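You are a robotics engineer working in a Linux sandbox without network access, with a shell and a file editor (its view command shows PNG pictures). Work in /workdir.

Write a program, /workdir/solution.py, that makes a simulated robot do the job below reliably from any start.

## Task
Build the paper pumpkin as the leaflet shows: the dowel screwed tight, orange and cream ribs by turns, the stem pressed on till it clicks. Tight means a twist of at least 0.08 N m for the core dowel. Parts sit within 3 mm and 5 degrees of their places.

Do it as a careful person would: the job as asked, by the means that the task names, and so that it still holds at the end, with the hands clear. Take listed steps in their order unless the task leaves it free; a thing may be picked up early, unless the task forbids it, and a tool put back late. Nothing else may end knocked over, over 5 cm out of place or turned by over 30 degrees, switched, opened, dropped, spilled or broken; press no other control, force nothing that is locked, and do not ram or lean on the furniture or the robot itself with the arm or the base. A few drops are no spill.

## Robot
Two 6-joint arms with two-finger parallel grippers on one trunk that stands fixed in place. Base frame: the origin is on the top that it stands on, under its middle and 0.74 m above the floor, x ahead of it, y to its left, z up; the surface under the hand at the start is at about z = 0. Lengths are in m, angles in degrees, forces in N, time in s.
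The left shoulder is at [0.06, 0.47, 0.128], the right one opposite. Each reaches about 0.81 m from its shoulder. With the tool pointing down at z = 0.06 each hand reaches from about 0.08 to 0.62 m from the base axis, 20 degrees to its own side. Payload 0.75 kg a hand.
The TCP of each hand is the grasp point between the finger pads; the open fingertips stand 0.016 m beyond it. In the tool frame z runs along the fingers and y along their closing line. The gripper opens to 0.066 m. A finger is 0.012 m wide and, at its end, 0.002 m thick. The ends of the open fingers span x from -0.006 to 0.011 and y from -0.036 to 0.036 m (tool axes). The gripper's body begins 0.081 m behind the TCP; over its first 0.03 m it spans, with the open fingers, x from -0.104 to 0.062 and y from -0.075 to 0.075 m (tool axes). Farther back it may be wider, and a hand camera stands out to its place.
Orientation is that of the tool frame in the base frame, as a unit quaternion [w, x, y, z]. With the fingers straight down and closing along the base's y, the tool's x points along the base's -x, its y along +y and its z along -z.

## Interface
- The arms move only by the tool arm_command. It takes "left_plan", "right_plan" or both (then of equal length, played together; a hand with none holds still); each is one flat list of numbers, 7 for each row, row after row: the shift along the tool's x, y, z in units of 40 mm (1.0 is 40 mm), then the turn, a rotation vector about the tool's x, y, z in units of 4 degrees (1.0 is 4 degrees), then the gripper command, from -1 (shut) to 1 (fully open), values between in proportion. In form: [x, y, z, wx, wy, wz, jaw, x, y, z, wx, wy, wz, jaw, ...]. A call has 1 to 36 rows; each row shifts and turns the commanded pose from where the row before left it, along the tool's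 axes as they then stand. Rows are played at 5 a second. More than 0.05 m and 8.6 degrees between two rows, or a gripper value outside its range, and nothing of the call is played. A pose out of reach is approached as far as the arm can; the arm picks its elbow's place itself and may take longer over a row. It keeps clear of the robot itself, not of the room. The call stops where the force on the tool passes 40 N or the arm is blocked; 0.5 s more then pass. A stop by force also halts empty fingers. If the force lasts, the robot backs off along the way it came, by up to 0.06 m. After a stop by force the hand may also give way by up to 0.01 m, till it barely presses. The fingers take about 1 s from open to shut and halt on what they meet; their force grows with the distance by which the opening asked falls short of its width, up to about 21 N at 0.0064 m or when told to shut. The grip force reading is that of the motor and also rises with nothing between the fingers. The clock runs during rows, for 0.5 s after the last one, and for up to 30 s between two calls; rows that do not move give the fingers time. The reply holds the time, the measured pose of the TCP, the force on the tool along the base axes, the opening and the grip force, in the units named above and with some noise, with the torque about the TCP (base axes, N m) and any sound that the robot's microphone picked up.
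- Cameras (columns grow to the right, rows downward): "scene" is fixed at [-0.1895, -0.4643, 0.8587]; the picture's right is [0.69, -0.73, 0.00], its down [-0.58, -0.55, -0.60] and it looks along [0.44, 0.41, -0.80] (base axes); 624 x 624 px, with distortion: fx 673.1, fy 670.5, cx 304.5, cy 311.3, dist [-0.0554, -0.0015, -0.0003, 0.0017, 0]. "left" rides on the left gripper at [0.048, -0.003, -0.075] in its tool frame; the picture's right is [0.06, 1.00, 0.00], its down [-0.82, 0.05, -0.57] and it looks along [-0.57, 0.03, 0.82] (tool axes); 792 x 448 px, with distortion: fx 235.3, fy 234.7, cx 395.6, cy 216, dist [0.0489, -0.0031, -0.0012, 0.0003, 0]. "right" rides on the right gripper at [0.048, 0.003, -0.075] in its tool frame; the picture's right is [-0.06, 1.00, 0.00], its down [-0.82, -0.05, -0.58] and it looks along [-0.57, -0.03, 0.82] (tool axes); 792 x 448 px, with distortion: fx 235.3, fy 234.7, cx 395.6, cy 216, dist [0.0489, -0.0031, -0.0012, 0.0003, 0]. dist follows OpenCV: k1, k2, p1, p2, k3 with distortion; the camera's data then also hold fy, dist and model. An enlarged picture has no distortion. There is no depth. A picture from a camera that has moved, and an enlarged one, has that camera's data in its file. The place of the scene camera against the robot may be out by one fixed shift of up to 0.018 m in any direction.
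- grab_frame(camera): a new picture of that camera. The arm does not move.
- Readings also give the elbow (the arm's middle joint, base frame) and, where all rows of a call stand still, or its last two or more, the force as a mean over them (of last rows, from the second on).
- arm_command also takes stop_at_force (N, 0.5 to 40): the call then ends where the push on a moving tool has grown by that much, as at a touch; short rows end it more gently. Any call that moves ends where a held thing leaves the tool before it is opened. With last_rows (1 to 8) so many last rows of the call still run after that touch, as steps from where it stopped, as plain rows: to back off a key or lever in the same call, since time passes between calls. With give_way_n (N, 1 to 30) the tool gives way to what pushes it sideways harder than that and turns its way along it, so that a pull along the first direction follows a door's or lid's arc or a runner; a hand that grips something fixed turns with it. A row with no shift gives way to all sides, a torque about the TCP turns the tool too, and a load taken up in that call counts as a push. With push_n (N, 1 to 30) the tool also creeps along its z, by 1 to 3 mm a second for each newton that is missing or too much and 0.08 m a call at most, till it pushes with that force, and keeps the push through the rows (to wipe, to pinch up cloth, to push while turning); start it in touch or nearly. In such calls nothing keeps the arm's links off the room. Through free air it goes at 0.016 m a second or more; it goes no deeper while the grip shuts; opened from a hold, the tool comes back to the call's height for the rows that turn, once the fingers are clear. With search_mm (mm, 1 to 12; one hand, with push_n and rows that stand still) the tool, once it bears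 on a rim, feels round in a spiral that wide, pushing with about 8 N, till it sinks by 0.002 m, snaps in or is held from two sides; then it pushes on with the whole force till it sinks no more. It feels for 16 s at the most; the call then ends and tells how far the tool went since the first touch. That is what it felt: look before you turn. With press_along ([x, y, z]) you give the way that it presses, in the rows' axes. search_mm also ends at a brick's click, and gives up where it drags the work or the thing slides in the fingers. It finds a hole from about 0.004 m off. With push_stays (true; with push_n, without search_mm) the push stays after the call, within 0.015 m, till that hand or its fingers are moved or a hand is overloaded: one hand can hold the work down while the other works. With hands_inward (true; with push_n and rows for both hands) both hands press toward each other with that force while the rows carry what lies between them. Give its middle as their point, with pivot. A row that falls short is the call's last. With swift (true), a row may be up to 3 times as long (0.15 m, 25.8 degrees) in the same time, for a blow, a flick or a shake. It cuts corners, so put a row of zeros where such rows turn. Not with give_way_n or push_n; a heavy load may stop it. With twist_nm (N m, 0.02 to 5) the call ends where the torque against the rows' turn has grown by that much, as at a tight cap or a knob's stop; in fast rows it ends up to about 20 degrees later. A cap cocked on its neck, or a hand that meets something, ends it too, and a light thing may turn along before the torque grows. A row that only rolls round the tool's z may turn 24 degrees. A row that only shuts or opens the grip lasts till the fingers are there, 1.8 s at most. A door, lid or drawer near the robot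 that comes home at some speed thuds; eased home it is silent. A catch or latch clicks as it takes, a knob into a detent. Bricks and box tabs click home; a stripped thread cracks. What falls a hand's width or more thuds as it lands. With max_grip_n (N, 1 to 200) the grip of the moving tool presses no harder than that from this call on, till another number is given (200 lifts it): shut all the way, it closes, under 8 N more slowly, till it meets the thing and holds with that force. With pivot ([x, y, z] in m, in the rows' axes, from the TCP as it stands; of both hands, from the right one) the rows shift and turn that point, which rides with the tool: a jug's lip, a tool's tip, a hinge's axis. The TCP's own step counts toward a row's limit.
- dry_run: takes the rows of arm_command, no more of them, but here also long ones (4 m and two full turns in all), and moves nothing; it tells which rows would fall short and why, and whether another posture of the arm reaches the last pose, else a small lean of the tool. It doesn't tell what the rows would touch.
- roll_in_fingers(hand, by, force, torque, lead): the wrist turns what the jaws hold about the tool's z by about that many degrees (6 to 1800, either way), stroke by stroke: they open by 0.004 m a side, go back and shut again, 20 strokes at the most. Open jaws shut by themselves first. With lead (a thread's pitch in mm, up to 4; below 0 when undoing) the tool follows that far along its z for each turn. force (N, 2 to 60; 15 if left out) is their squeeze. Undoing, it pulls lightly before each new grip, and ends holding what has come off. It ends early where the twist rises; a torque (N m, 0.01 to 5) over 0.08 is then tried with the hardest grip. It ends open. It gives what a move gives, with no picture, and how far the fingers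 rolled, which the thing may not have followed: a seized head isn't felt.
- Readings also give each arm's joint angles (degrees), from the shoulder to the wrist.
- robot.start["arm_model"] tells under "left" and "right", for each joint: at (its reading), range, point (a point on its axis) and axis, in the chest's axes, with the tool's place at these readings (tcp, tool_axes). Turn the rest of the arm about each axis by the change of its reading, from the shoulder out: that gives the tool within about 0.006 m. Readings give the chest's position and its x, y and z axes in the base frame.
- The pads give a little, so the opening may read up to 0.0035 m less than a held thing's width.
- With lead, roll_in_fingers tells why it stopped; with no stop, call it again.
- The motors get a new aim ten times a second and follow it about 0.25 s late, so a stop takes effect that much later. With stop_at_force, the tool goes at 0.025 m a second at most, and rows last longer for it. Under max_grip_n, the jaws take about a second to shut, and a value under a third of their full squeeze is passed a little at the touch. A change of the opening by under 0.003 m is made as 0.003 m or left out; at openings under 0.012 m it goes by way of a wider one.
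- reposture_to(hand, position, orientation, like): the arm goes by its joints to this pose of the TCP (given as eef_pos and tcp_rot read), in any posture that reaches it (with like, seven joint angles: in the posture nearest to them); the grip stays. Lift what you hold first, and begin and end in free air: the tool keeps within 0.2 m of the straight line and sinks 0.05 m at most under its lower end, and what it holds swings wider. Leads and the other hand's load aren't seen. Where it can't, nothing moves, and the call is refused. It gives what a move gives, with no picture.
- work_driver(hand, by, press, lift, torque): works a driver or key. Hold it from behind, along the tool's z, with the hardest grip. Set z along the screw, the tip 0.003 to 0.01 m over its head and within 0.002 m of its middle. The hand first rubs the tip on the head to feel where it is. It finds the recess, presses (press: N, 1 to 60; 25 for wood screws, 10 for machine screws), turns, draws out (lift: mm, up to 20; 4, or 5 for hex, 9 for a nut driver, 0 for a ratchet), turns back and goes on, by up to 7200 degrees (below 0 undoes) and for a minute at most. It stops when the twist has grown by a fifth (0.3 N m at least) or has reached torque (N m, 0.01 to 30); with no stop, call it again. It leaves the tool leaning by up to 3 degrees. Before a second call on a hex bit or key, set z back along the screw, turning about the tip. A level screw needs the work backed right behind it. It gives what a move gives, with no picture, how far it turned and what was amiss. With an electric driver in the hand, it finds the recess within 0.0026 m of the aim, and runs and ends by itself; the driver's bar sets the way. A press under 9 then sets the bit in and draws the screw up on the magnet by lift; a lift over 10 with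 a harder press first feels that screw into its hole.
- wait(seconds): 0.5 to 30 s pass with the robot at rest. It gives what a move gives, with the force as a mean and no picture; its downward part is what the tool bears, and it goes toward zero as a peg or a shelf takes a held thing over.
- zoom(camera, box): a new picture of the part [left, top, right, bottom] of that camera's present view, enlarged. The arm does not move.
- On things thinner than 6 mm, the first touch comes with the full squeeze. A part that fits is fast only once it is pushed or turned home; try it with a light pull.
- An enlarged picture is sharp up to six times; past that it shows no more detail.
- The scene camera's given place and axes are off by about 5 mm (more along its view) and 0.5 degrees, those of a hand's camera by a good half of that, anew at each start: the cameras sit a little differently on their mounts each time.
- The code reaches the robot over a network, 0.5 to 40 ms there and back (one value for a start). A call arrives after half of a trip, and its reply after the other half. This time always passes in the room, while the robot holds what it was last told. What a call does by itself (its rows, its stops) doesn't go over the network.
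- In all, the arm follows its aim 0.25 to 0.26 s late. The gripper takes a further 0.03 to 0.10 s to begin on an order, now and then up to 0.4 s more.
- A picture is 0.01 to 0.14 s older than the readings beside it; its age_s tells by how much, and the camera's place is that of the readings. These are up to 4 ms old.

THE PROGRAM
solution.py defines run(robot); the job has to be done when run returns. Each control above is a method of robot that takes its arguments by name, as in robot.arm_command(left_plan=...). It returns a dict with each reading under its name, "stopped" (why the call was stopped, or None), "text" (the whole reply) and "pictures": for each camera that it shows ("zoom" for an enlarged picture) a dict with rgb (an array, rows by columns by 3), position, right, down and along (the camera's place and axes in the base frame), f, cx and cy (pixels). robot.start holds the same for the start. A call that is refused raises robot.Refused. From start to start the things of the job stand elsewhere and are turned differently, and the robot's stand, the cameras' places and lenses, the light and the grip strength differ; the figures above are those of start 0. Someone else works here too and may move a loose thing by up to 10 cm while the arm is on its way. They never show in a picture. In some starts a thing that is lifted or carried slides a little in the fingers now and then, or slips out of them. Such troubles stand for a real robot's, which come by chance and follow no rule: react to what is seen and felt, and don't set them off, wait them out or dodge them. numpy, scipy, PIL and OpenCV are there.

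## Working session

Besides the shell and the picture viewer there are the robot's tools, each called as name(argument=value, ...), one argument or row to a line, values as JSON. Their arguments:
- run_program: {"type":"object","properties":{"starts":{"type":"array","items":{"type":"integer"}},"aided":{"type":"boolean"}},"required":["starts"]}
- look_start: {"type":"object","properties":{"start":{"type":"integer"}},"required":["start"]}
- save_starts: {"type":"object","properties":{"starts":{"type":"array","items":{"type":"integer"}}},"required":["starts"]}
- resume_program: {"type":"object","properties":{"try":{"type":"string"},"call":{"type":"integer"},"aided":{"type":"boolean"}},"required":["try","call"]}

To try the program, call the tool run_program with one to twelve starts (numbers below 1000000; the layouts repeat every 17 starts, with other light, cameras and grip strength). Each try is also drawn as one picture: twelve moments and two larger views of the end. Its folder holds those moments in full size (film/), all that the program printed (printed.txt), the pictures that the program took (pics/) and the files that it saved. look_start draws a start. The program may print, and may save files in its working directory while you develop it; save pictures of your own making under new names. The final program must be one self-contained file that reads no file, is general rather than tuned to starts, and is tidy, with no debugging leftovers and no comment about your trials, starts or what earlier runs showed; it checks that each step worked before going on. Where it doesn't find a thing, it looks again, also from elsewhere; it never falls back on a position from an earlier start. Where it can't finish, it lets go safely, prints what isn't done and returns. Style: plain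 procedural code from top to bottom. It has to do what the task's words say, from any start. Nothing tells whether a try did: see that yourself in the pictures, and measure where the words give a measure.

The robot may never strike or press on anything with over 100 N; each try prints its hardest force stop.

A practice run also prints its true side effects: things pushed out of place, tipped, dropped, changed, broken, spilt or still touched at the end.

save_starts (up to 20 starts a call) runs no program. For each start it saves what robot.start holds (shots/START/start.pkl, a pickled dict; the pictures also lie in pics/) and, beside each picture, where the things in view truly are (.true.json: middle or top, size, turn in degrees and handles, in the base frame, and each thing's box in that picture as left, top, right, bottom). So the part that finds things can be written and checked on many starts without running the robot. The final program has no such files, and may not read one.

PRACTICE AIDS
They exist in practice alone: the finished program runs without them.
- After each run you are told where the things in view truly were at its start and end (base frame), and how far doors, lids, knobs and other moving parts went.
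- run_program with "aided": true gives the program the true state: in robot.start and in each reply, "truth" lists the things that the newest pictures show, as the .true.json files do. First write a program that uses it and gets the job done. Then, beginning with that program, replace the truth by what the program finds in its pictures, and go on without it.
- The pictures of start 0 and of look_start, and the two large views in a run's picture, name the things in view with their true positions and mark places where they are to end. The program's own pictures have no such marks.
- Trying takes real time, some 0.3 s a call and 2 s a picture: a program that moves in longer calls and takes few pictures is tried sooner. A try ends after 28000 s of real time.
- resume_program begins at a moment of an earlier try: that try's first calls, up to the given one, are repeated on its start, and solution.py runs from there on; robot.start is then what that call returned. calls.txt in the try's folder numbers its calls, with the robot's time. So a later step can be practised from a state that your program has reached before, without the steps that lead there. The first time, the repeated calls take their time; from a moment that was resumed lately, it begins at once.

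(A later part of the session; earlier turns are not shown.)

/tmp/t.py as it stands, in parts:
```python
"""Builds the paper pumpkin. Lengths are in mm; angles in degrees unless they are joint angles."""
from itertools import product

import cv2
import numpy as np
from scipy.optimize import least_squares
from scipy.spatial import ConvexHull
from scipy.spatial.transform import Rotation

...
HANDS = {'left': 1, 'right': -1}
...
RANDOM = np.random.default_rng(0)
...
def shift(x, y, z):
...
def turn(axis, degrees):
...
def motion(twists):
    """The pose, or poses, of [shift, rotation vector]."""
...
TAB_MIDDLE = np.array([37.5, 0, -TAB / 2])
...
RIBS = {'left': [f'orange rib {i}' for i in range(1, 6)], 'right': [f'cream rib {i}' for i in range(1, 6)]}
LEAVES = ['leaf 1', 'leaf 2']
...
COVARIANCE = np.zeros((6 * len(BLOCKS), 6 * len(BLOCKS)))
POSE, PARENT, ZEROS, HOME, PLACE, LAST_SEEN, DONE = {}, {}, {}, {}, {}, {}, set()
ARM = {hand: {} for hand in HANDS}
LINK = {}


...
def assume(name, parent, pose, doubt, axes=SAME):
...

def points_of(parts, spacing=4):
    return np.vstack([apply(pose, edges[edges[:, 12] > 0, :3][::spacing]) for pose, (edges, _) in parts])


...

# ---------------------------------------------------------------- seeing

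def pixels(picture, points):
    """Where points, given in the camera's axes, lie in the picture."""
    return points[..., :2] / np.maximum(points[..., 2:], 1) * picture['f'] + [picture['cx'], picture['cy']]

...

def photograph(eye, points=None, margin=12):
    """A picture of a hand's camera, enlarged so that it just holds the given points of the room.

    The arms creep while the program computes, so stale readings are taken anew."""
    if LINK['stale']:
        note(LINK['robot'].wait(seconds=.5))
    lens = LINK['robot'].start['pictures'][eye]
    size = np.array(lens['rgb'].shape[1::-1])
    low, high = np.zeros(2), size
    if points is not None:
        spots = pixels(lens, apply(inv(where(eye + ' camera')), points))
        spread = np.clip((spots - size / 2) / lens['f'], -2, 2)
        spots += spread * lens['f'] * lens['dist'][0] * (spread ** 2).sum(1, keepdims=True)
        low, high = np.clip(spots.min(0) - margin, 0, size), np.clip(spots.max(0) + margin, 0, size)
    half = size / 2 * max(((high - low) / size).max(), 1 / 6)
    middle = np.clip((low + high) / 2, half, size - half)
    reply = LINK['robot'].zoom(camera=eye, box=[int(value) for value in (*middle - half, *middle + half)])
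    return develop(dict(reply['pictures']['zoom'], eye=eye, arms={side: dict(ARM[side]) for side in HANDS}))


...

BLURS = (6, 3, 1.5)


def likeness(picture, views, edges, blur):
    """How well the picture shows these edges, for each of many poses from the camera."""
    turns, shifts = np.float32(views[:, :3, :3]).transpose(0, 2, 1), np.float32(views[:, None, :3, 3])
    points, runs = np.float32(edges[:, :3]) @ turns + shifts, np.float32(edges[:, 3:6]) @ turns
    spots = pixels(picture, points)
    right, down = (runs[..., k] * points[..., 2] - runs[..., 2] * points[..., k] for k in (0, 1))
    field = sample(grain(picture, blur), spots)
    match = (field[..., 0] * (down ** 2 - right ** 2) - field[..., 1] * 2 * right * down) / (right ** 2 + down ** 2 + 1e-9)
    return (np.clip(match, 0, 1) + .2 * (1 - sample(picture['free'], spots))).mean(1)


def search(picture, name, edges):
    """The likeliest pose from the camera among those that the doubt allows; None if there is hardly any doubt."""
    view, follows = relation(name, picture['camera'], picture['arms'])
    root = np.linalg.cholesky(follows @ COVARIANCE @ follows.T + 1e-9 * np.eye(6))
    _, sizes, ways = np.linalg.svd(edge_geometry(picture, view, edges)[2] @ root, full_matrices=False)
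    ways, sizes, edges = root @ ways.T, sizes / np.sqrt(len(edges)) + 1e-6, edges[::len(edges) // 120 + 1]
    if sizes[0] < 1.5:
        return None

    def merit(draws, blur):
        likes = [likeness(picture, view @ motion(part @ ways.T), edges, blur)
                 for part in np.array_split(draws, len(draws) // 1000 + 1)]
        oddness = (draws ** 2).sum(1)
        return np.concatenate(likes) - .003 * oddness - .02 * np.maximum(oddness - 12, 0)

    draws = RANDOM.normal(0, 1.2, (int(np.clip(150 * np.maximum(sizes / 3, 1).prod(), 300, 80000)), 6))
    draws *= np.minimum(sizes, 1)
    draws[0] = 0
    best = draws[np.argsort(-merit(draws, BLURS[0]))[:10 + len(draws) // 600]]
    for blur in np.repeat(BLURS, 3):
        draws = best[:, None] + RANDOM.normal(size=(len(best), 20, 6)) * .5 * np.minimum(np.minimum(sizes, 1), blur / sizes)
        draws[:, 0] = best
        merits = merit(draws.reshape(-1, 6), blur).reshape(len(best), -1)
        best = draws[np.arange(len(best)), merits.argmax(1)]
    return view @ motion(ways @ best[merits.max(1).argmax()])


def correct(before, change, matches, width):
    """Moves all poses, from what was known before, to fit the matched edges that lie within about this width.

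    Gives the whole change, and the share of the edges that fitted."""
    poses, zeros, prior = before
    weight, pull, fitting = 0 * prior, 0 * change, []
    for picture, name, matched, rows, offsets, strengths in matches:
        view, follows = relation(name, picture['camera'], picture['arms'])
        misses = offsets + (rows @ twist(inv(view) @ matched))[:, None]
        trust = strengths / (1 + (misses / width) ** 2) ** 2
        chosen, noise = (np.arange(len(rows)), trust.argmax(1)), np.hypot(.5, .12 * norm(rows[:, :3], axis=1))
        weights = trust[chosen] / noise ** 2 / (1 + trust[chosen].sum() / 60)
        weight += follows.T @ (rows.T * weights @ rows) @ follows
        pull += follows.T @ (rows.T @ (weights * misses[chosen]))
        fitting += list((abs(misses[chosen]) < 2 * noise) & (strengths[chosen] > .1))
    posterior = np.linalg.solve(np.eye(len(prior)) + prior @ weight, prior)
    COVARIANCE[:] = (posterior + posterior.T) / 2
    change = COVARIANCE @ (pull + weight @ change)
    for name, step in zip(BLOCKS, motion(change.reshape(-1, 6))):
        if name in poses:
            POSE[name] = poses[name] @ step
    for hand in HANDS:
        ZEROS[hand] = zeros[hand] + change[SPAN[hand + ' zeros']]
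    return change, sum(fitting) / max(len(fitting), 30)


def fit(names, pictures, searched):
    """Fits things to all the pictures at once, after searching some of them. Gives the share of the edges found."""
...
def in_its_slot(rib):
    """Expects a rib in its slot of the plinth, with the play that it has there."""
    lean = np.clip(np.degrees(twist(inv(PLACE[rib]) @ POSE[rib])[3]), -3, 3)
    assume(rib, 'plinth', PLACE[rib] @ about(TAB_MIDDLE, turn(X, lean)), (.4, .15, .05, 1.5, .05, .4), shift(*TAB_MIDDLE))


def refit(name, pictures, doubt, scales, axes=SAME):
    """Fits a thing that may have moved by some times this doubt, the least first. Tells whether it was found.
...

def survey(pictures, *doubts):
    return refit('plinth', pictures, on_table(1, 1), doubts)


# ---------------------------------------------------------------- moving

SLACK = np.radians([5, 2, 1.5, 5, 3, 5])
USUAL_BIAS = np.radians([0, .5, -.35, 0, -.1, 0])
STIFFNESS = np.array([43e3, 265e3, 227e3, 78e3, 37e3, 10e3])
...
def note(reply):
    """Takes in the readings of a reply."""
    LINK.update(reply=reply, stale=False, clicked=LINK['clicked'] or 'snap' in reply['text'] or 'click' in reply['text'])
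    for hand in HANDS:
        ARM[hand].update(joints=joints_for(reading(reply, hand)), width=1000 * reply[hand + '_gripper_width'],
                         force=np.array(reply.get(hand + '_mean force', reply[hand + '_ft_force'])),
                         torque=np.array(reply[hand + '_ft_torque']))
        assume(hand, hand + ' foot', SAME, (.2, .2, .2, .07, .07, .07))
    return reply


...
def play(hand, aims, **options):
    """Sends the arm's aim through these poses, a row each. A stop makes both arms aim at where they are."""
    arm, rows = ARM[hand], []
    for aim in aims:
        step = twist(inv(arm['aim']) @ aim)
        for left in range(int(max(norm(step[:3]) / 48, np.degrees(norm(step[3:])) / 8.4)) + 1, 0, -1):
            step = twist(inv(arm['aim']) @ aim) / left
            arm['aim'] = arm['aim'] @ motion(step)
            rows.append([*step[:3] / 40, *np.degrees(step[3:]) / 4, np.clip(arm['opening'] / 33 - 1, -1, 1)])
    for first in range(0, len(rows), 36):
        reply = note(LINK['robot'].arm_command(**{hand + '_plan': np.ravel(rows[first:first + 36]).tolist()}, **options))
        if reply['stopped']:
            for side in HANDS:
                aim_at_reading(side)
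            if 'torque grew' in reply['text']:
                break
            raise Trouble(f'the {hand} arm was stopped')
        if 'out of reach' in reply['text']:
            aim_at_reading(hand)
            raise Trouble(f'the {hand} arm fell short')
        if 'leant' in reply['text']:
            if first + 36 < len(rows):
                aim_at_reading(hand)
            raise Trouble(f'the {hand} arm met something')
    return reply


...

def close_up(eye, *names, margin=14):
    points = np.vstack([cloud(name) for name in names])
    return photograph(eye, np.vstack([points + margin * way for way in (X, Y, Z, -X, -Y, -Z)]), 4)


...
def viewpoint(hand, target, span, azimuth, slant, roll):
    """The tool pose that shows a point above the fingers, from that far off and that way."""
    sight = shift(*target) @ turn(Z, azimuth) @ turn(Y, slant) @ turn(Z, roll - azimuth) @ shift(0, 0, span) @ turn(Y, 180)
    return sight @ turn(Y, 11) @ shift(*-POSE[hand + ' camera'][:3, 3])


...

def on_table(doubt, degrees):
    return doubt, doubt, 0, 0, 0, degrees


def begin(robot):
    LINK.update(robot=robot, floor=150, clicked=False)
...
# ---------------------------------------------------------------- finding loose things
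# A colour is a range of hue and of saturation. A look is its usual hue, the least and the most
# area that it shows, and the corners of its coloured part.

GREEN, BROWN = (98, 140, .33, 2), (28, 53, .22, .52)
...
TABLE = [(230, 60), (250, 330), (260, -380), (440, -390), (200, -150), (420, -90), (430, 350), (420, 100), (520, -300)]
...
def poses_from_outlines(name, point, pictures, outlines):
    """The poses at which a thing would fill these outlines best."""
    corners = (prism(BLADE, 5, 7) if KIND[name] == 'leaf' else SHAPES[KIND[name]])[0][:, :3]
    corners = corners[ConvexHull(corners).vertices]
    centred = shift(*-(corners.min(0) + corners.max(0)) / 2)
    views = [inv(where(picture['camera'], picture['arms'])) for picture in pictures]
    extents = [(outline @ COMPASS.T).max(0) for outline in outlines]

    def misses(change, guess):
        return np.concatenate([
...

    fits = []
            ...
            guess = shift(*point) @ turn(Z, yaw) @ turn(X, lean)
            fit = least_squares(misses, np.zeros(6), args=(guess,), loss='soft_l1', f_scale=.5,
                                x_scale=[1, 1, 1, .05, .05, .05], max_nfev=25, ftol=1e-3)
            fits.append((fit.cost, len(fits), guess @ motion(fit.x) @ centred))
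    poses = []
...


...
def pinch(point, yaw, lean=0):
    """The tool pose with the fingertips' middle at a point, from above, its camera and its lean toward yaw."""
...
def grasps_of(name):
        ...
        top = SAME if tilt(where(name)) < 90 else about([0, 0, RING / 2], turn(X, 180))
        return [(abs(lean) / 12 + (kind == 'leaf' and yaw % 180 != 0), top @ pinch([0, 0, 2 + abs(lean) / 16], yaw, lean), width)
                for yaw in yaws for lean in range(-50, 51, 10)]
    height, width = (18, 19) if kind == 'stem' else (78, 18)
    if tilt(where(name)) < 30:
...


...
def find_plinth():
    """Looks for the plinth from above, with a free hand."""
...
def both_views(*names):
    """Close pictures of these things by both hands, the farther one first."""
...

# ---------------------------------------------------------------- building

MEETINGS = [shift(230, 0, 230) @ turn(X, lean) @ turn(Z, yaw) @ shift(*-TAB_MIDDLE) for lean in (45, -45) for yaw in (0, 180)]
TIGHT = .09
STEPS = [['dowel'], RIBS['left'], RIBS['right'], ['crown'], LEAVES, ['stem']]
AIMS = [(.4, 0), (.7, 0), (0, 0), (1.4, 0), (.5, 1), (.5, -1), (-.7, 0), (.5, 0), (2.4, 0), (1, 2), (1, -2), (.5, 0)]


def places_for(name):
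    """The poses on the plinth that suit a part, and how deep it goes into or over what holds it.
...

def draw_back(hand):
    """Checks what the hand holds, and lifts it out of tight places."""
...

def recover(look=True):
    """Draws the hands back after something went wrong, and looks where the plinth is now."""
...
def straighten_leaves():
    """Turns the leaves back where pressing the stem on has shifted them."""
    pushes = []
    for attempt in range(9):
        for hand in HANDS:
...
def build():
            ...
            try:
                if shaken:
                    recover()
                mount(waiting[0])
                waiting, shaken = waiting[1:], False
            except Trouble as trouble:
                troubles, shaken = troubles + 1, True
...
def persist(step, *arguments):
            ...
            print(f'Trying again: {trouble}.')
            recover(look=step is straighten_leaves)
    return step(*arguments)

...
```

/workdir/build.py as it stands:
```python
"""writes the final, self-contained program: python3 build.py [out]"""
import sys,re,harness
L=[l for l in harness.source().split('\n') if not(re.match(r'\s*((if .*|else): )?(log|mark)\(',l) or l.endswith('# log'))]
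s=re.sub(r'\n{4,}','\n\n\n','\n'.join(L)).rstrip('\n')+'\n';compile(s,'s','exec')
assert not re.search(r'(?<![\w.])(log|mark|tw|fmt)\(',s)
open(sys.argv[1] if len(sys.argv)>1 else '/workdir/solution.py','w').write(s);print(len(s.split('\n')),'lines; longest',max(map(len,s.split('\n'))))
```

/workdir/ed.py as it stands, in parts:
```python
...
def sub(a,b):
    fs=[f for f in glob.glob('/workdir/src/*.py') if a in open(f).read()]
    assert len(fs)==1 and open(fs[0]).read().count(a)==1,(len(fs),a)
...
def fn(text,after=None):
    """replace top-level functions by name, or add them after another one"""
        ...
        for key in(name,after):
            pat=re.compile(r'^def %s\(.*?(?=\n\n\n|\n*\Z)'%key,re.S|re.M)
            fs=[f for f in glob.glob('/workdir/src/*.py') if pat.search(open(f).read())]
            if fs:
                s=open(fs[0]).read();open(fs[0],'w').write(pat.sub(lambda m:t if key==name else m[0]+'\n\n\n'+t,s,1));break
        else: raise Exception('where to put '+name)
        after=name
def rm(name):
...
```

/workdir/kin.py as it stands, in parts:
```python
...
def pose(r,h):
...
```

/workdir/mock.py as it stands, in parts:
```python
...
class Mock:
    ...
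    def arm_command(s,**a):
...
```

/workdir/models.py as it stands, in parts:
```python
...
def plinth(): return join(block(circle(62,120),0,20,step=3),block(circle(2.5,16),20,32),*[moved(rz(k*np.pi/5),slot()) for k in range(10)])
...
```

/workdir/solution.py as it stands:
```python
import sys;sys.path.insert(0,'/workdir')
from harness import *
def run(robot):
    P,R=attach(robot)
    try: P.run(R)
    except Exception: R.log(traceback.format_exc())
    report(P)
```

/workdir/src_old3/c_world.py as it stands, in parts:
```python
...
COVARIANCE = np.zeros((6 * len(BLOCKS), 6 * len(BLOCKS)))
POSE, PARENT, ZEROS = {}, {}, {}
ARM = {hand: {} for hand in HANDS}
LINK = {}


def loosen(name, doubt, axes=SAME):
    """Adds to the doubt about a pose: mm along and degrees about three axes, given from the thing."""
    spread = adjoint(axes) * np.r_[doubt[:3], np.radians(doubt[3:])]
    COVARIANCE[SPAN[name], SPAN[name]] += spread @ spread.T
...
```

```bash
cd /workdir && python3 - <<'E'
from ed import *
import re,glob
rm('recover')
sub('''            recover(look=step is straighten_leaves)
''','''            for hand in HANDS:
                draw_back(hand)
''')
sub('''                if shaken:
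                    recover()
''','''                if shaken:
                    for hand in HANDS:
                        draw_back(hand)
                    find_plinth()
''')
sub('''    pushes = []
''','''    if not survey(both_views('plinth'), 1, 6):
        find_plinth()
    pushes = []
''')
sub('''def draw_back(hand):''','''# ---------------------------------------------------------------- the job

def draw_back(hand):''')
sub('''"""Builds the paper pumpkin. Lengths are in mm; angles in degrees unless they are joint angles."""''',
'''"""Builds the paper pumpkin.

The hands' cameras find each thing by fitting its shape to the edges in their pictures; the same fits
correct the arms' readings. The plinth is set where both hands reach it. One hand brings a part while
the other watches, in the leaflet's order: dowel, orange ribs, cream ribs, crown, two leaves, stem.

Lengths are in mm, angles in degrees (joint angles in radians), and poses are 4 x 4 matrices.
"""''')
# long lines
sub('''    match = (field[..., 0] * (down ** 2 - right ** 2) - field[..., 1] * 2 * right * down) / (right ** 2 + down ** 2 + 1e-9)
''','''    match = field[..., 0] * (down ** 2 - right ** 2) - field[..., 1] * 2 * right * down
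    match /= right ** 2 + down ** 2 + 1e-9
''')
sub('''        draws = best[:, None] + RANDOM.normal(size=(len(best), 20, 6)) * .5 * np.minimum(np.minimum(sizes, 1), blur / sizes)
''','''        scatter = .5 * np.minimum(np.minimum(sizes, 1), blur / sizes)
        draws = best[:, None] + RANDOM.normal(size=(len(best), 20, 6)) * scatter
''')
sub('''    assume(rib, 'plinth', PLACE[rib] @ about(TAB_MIDDLE, turn(X, lean)), (.4, .15, .05, 1.5, .05, .4), shift(*TAB_MIDDLE))
''','''    pose = PLACE[rib] @ about(TAB_MIDDLE, turn(X, lean))
    assume(rib, 'plinth', pose, (.4, .15, .05, 1.5, .05, .4), shift(*TAB_MIDDLE))
''')
sub('''    LINK.update(reply=reply, stale=False, clicked=LINK['clicked'] or 'snap' in reply['text'] or 'click' in reply['text'])
''','''    LINK.update(reply=reply, stale=False)
    LINK['clicked'] |= 'snap' in reply['text'] or 'click' in reply['text']
''')
sub('''        reply = note(LINK['robot'].arm_command(**{hand + '_plan': np.ravel(rows[first:first + 36]).tolist()}, **options))
''','''        plan = {hand + '_plan': np.ravel(rows[first:first + 36]).tolist()}
        reply = note(LINK['robot'].arm_command(**plan, **options))
''')
sub('''    sight = shift(*target) @ turn(Z, azimuth) @ turn(Y, slant) @ turn(Z, roll - azimuth) @ shift(0, 0, span) @ turn(Y, 180)
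    return sight @ turn(Y, 11) @''','''    sight = shift(*target) @ turn(Z, azimuth) @ turn(Y, slant) @ turn(Z, roll - azimuth) @ shift(0, 0, span)
    return sight @ turn(Y, 180 + 11) @''')
sub('''        return [(abs(lean) / 12 + (kind == 'leaf' and yaw % 180 != 0), top @ pinch([0, 0, 2 + abs(lean) / 16], yaw, lean), width)
''','''        return [(abs(lean) / 12 + (kind == 'leaf' and yaw % 180 != 0),
                 top @ pinch([0, 0, 2 + abs(lean) / 16], yaw, lean), width)
''')
sub('''# ---------------------------------------------------------------- building

MEETINGS = [shift(230, 0, 230) @ turn(X, lean) @ turn(Z, yaw) @ shift(*-TAB_MIDDLE) for lean in (45, -45) for yaw in (0, 180)]
TIGHT = .09
STEPS = [['dowel'], RIBS['left'], RIBS['right'], ['crown'], LEAVES, ['stem']]
''','''# ---------------------------------------------------------------- building
# STEPS are the leaflet's. TIGHT is the dowel's twist in N m. MEETINGS are poses at which a rib can
# change hands. AIMS are the offsets from a part's place that are tried in turn.

STEPS = [['dowel'], RIBS['left'], RIBS['right'], ['crown'], LEAVES, ['stem']]
TIGHT = .09
MEETINGS = [shift(230, 0, 230) @ turn(X, lean) @ turn(Z, yaw) @ shift(*-TAB_MIDDLE)
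            for lean in (45, -45) for yaw in (0, 180)]
''')
sub('''POSE, PARENT, ZEROS, HOME, PLACE, LAST_SEEN, DONE = {}, {}, {}, {}, {}, {}, set()
ARM = {hand: {} for hand in HANDS}
LINK = {}
''','''POSE, PARENT, ZEROS = {}, {}, {}
HOME = {}                           # where a part stood in its rack
PLACE = {}                          # where a part is to sit on the plinth
LAST_SEEN = {}                      # where a lost part was
DONE = set()                        # the parts that are on and checked
ARM = {hand: {} for hand in HANDS}  # each arm's readings and aim
LINK = {}                           # the robot, its last reply and the like
''')
sub('''# ---------------------------------------------------------------- moving
''','''# ---------------------------------------------------------------- moving
# For each joint: how far a move may pass the limits used in planning, its usual offset from its
# aim, and its stiffness in N mm a radian.
''')
sub('''# A colour is a range of hue and of saturation. A look is its usual hue, the least and the most
# area that it shows, and the corners of its coloured part.
''','''# A colour is a range of hue and of saturation. A part's look is its colour, its usual hue, and the
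# least and the most area that it shows. Pictures of the spots in TABLE cover the table.
''')
sub('''def survey(pictures, *doubts):
    return refit('plinth', pictures, on_table(1, 1), doubts)''','''def survey(pictures, *doubts):
    """Fits the plinth, which may have slid by so many mm and turned by so many degrees."""
    return refit('plinth', pictures, on_table(1, 1), doubts)''')
rm('on_table')
fn('''
def on_table(doubt, degrees):
    """The doubt about a thing that can only slide and turn on the table."""
    return doubt, doubt, 0, 0, 0, degrees
''',after='loosen')
docs=dict(twist='The [shift, rotation vector] of a pose.',adjoint="The matrix that carries a twist out of a pose's own axes.",
about='A rotation about a point.',assume='Sets the pose of a thing on its parent anew, with this doubt.',
forget='Counts a thing as lost, so that it is looked for again.',where='The pose of a thing or a hand in the room.',
edge='A straight edge, in pieces of about 1 mm.',lathe='A round body from its (radius, height) profile.',
hand_parts='The poses and shapes of a hand: the two fingers, the palm and the camera.',
begin='Takes in the start, with wide doubts about the arms and about where to look for the plinth.',
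holder='The hand that holds a thing, or None.',attach='Gives a thing another parent, where it is.',
holding="Whether the fingers' opening fits what they are to hold.",roll_to='Rolls the wrist to a posture, by so many degrees a row.',
build="Goes through the leaflet's steps in their order; after a trouble, takes stock and tries again.",
close_up='An enlarged picture of these things.',tool_at='The true pose of the tool at these joint readings.',
aim_at_reading="Takes the arm's aim to be about where the arm is.",bearing="A vector's direction round z.")
for f in glob.glob('src/*.py'):
    s=open(f).read()
    for k,d in docs.items(): s=re.sub(r'^(def %s\(.*\):\n)(?!    """)'%k,lambda m:m[1]+f'    """{d}"""\n',s,flags=re.M)
    open(f,'w').write(s)
sub('''BLURS = (6, 3, 1.5)


''','')
sub('''# ---------------------------------------------------------------- seeing
''','''# ---------------------------------------------------------------- seeing

BLURS = (6, 3, 1.5)

''')
sub('''            fit = least_squares(misses, np.zeros(6), args=(guess,), loss='soft_l1', f_scale=.5,
                                x_scale=[1, 1, 1, .05, .05, .05], max_nfev=25, ftol=1e-3)
            fits.append((fit.cost, len(fits), guess @ motion(fit.x) @ centred))''','''            result = least_squares(misses, np.zeros(6), args=(guess,), loss='soft_l1', f_scale=.5,
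                                   x_scale=[1, 1, 1, .05, .05, .05], max_nfev=25, ftol=1e-3)
            fits.append((result.cost, len(fits), guess @ motion(result.x) @ centred))''')
# put helpers in the sections where they belong
def take(name):
    pat=re.compile(r'^def %s\(.*?(?=\n\n\n|\n*\Z)'%name,re.S|re.M)
    for f in glob.glob('src/*.py'):
        m=pat.search(open(f).read())
        if m: rm(name);return m[0]
fn(take('cloud'),after='points_of');fn(take('close_up'),after='photograph');fn(take('column'),after='raised')
E
python3 build.py /tmp/t.py; awk 'length>120{print FILENAME":"NR": "$0}' /tmp/t.py; grep -n -B3 "^# ---" /tmp/t.py | grep -v "^--" | awk -F'[-:]' '{l=$0; sub(/^[0-9]+[-:]/,"",l); printf "%s|", substr(l,1,12); if (l ~ /^# --/) print ""}'; sed -n '/^# -* the job/,$p' /tmp/t.py
```

```text
1941 lines; longest 120
    """A ste|||# ----------|
    return s|||# ----------|
            |||# ----------|
FOOT = join(|||# ----------|
    return l|||# ----------|
    return r|||# ----------|
    travel(h|||# ----------|
    raise Tr|||# ----------|
    raise Tr|||# ----------|
    forget(n|||# ----------|
    return t|||# ----------|
    DONE.add|||# ----------|
# ---------------------------------------------------------------- the job

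def draw_back(hand):
    """Checks what the hand holds, and lifts it out of tight places."""
    for name in children(hand):
        if name == 'plinth':
            set_jaws(hand, 22)
            attach(name, None)
        elif not holding(hand):
            forget(name)
    if clearance(hand, where(hand), surroundings(hand)) < 25:
        glide(hand, raised(hand, where(hand), 45), learn=0)


def straighten_leaves():
    """Turns the leaves back where pressing the stem on has shifted them."""
    if not survey(both_views('plinth'), 1, 6):
        find_plinth()
    pushes = []
    for attempt in range(9):
        for hand in HANDS:
            watch(hand, 'stem', (25, 35) if attempt % 3 == 2 else (45, 55, 65))
        seen = True
        for name in LEAVES:
            assume(name, 'plinth', PLACE[name] @ turn(Z, misfit(name)[5]), np.zeros(6))
            seen &= inspect(name, (.3, .3, .5, .7, .7, 2))
        worst = max(LEAVES, key=lambda name: abs(misfit(name)[5]))
        angle = misfit(worst)[5]
        if seen and abs(angle) < 2.2 + .2 * attempt:
            return
        if seen:
            turn_leaf(worst, .7 * (pushes.count((worst, angle > 0)) - pushes.count((worst, angle < 0))))
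            pushes.append((worst, angle > 0))
    raise Trouble('the leaves do not point the right way')


def build():
    """Goes through the leaflet's steps in their order; after a trouble, takes stock and tries again."""
    for group in STEPS:
        waiting, troubles, shaken = list(group), 0, False
        while waiting:
            try:
                if shaken:
                    for hand in HANDS:
                        draw_back(hand)
                    find_plinth()
                mount(waiting[0])
                waiting, shaken = waiting[1:], False
            except Trouble as trouble:
                troubles, shaken = troubles + 1, True
                if troubles > 4 + len(group):
                    raise
                print(f'Trying again: {trouble}.')
                if waiting[0] not in POSE:
                    waiting = waiting[1:] + waiting[:1]


def persist(step, *arguments):
    """Takes a step, and tries it twice more if it goes wrong."""
    for _ in range(2):
        try:
            return step(*arguments)
        except Trouble as trouble:
            print(f'Trying again: {trouble}.')
            for hand in HANDS:
                draw_back(hand)
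    return step(*arguments)


def clear_away(hand):
    """Sets down what the hand still holds, and takes the hand away."""
    draw_back(hand)
    for name in children(hand):
        put_aside(name)
    ARM[hand]['opening'] = 66
    park(hand)


def run(robot):
    begin(robot)
    try:
        for hand in HANDS:
            persist(bend_elbow, hand)
        persist(park, 'right')
        for hand in HANDS:
            persist(calibrate, hand)
            persist(park, hand)
        place_leaflet()
        LINK.update(floor=0, spot=work_spot())
        persist(find, ['crown', *LEAVES, 'stem'])
        build()
        persist(straighten_leaves)
        print('The pumpkin is built.')
    except (Trouble, robot.Refused) as trouble:
        missing = [name for group in STEPS for name in group if name not in DONE]
        print(f'Giving up: {trouble}. Not done: {", ".join(missing) or "the last check"}.')
    for hand in sorted(HANDS, key=lambda side: -where(side)[2, 3]):
        try:
            persist(clear_away, hand)
        except (Trouble, robot.Refused) as trouble:
            print(f'The {hand} hand is not clear: {trouble}.')
```

```bash
cd /workdir && ls && (timeout 500 python3 dry.py 0 15 2>&1 | tail -8)
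```

```text
__pycache__
an1.py
an10.py
an11.py
an12.py
an13.py
an14.py
an15.py
an16.py
an17.py
an18.py
an19.py
an2.py
an20.py
an21.py
an22.py
an23.py
an24.py
an25.py
an26.py
an27.py
an28.py
an29.py
an3.py
an30.py
an31.py
an32.py
an33.py
an34.py
an35.py
an4.py
an40.py
an41.py
an42.py
an43.py
an44.py
an5.py
an6.py
an7.py
an8.py
an9.py
at.txt
build.py
cam.py
dev.py
dry.py
dry2.py
dry3.py
dryall.sh
e50.py
e51.py
e52.py
e53.py
e54.py
ed.py
exp_insert.py
harness.py
ins.py
kin.py
lg.py
mock.py
models.py
mont.py
ov.py
pics
plot.py
runs
scr.sh
shots
show.py
sl.py
sol_full.py
sol_mix.py
sol_res.py
solution.py
src
src_old1
src_old2
src_old3
src_old4
src_old5
src_old6
src_old7
src_old8
st.py
st2.py
start0
t1.py
tidy_1.py
v
vis.py
0 ok 577 cpu 31 [215.   0.]
15 ok 566 cpu 27 [215.   5.]
```

```bash
cd /workdir && python3 build.py && wc -l solution.py && head -40 solution.py && python3 -m py_compile solution.py && grep -n "truth\|open(\|import " solution.py | head -20; cp solution.py tidy_2.py
```

```text
1941 lines; longest 120
1940 solution.py
"""Builds the paper pumpkin.

The hands' cameras find each thing by fitting its shape to the edges in their pictures; the same fits
correct the arms' readings. The plinth is set where both hands reach it. One hand brings a part while
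the other watches, in the leaflet's order: dowel, orange ribs, cream ribs, crown, two leaves, stem.

Lengths are in mm, angles in degrees (joint angles in radians), and poses are 4 x 4 matrices.
"""
from itertools import product

import cv2
import numpy as np
from scipy.optimize import least_squares
from scipy.spatial import ConvexHull
from scipy.spatial.transform import Rotation

X, Y, Z = np.eye(3)
SAME = np.eye(4)
HANDS = {'left': 1, 'right': -1}
OTHER = {'left': 'right', 'right': 'left'}
RANDOM = np.random.default_rng(0)
norm = np.linalg.norm
inv = np.linalg.inv


class Trouble(Exception):
    """A step did not work."""


# ---------------------------------------------------------------- poses

def shift(x, y, z):
    pose = np.eye(4)
    pose[:3, 3] = x, y, z
    return pose


def turn(axis, degrees):
    pose = np.eye(4)
    pose[:3, :3] = cv2.Rodrigues(np.radians(degrees) * np.asarray(axis, float))[0]
9:from itertools import product
11:import cv2
12:import numpy as np
13:from scipy.optimize import least_squares
14:from scipy.spatial import ConvexHull
15:from scipy.spatial.transform import Rotation
```

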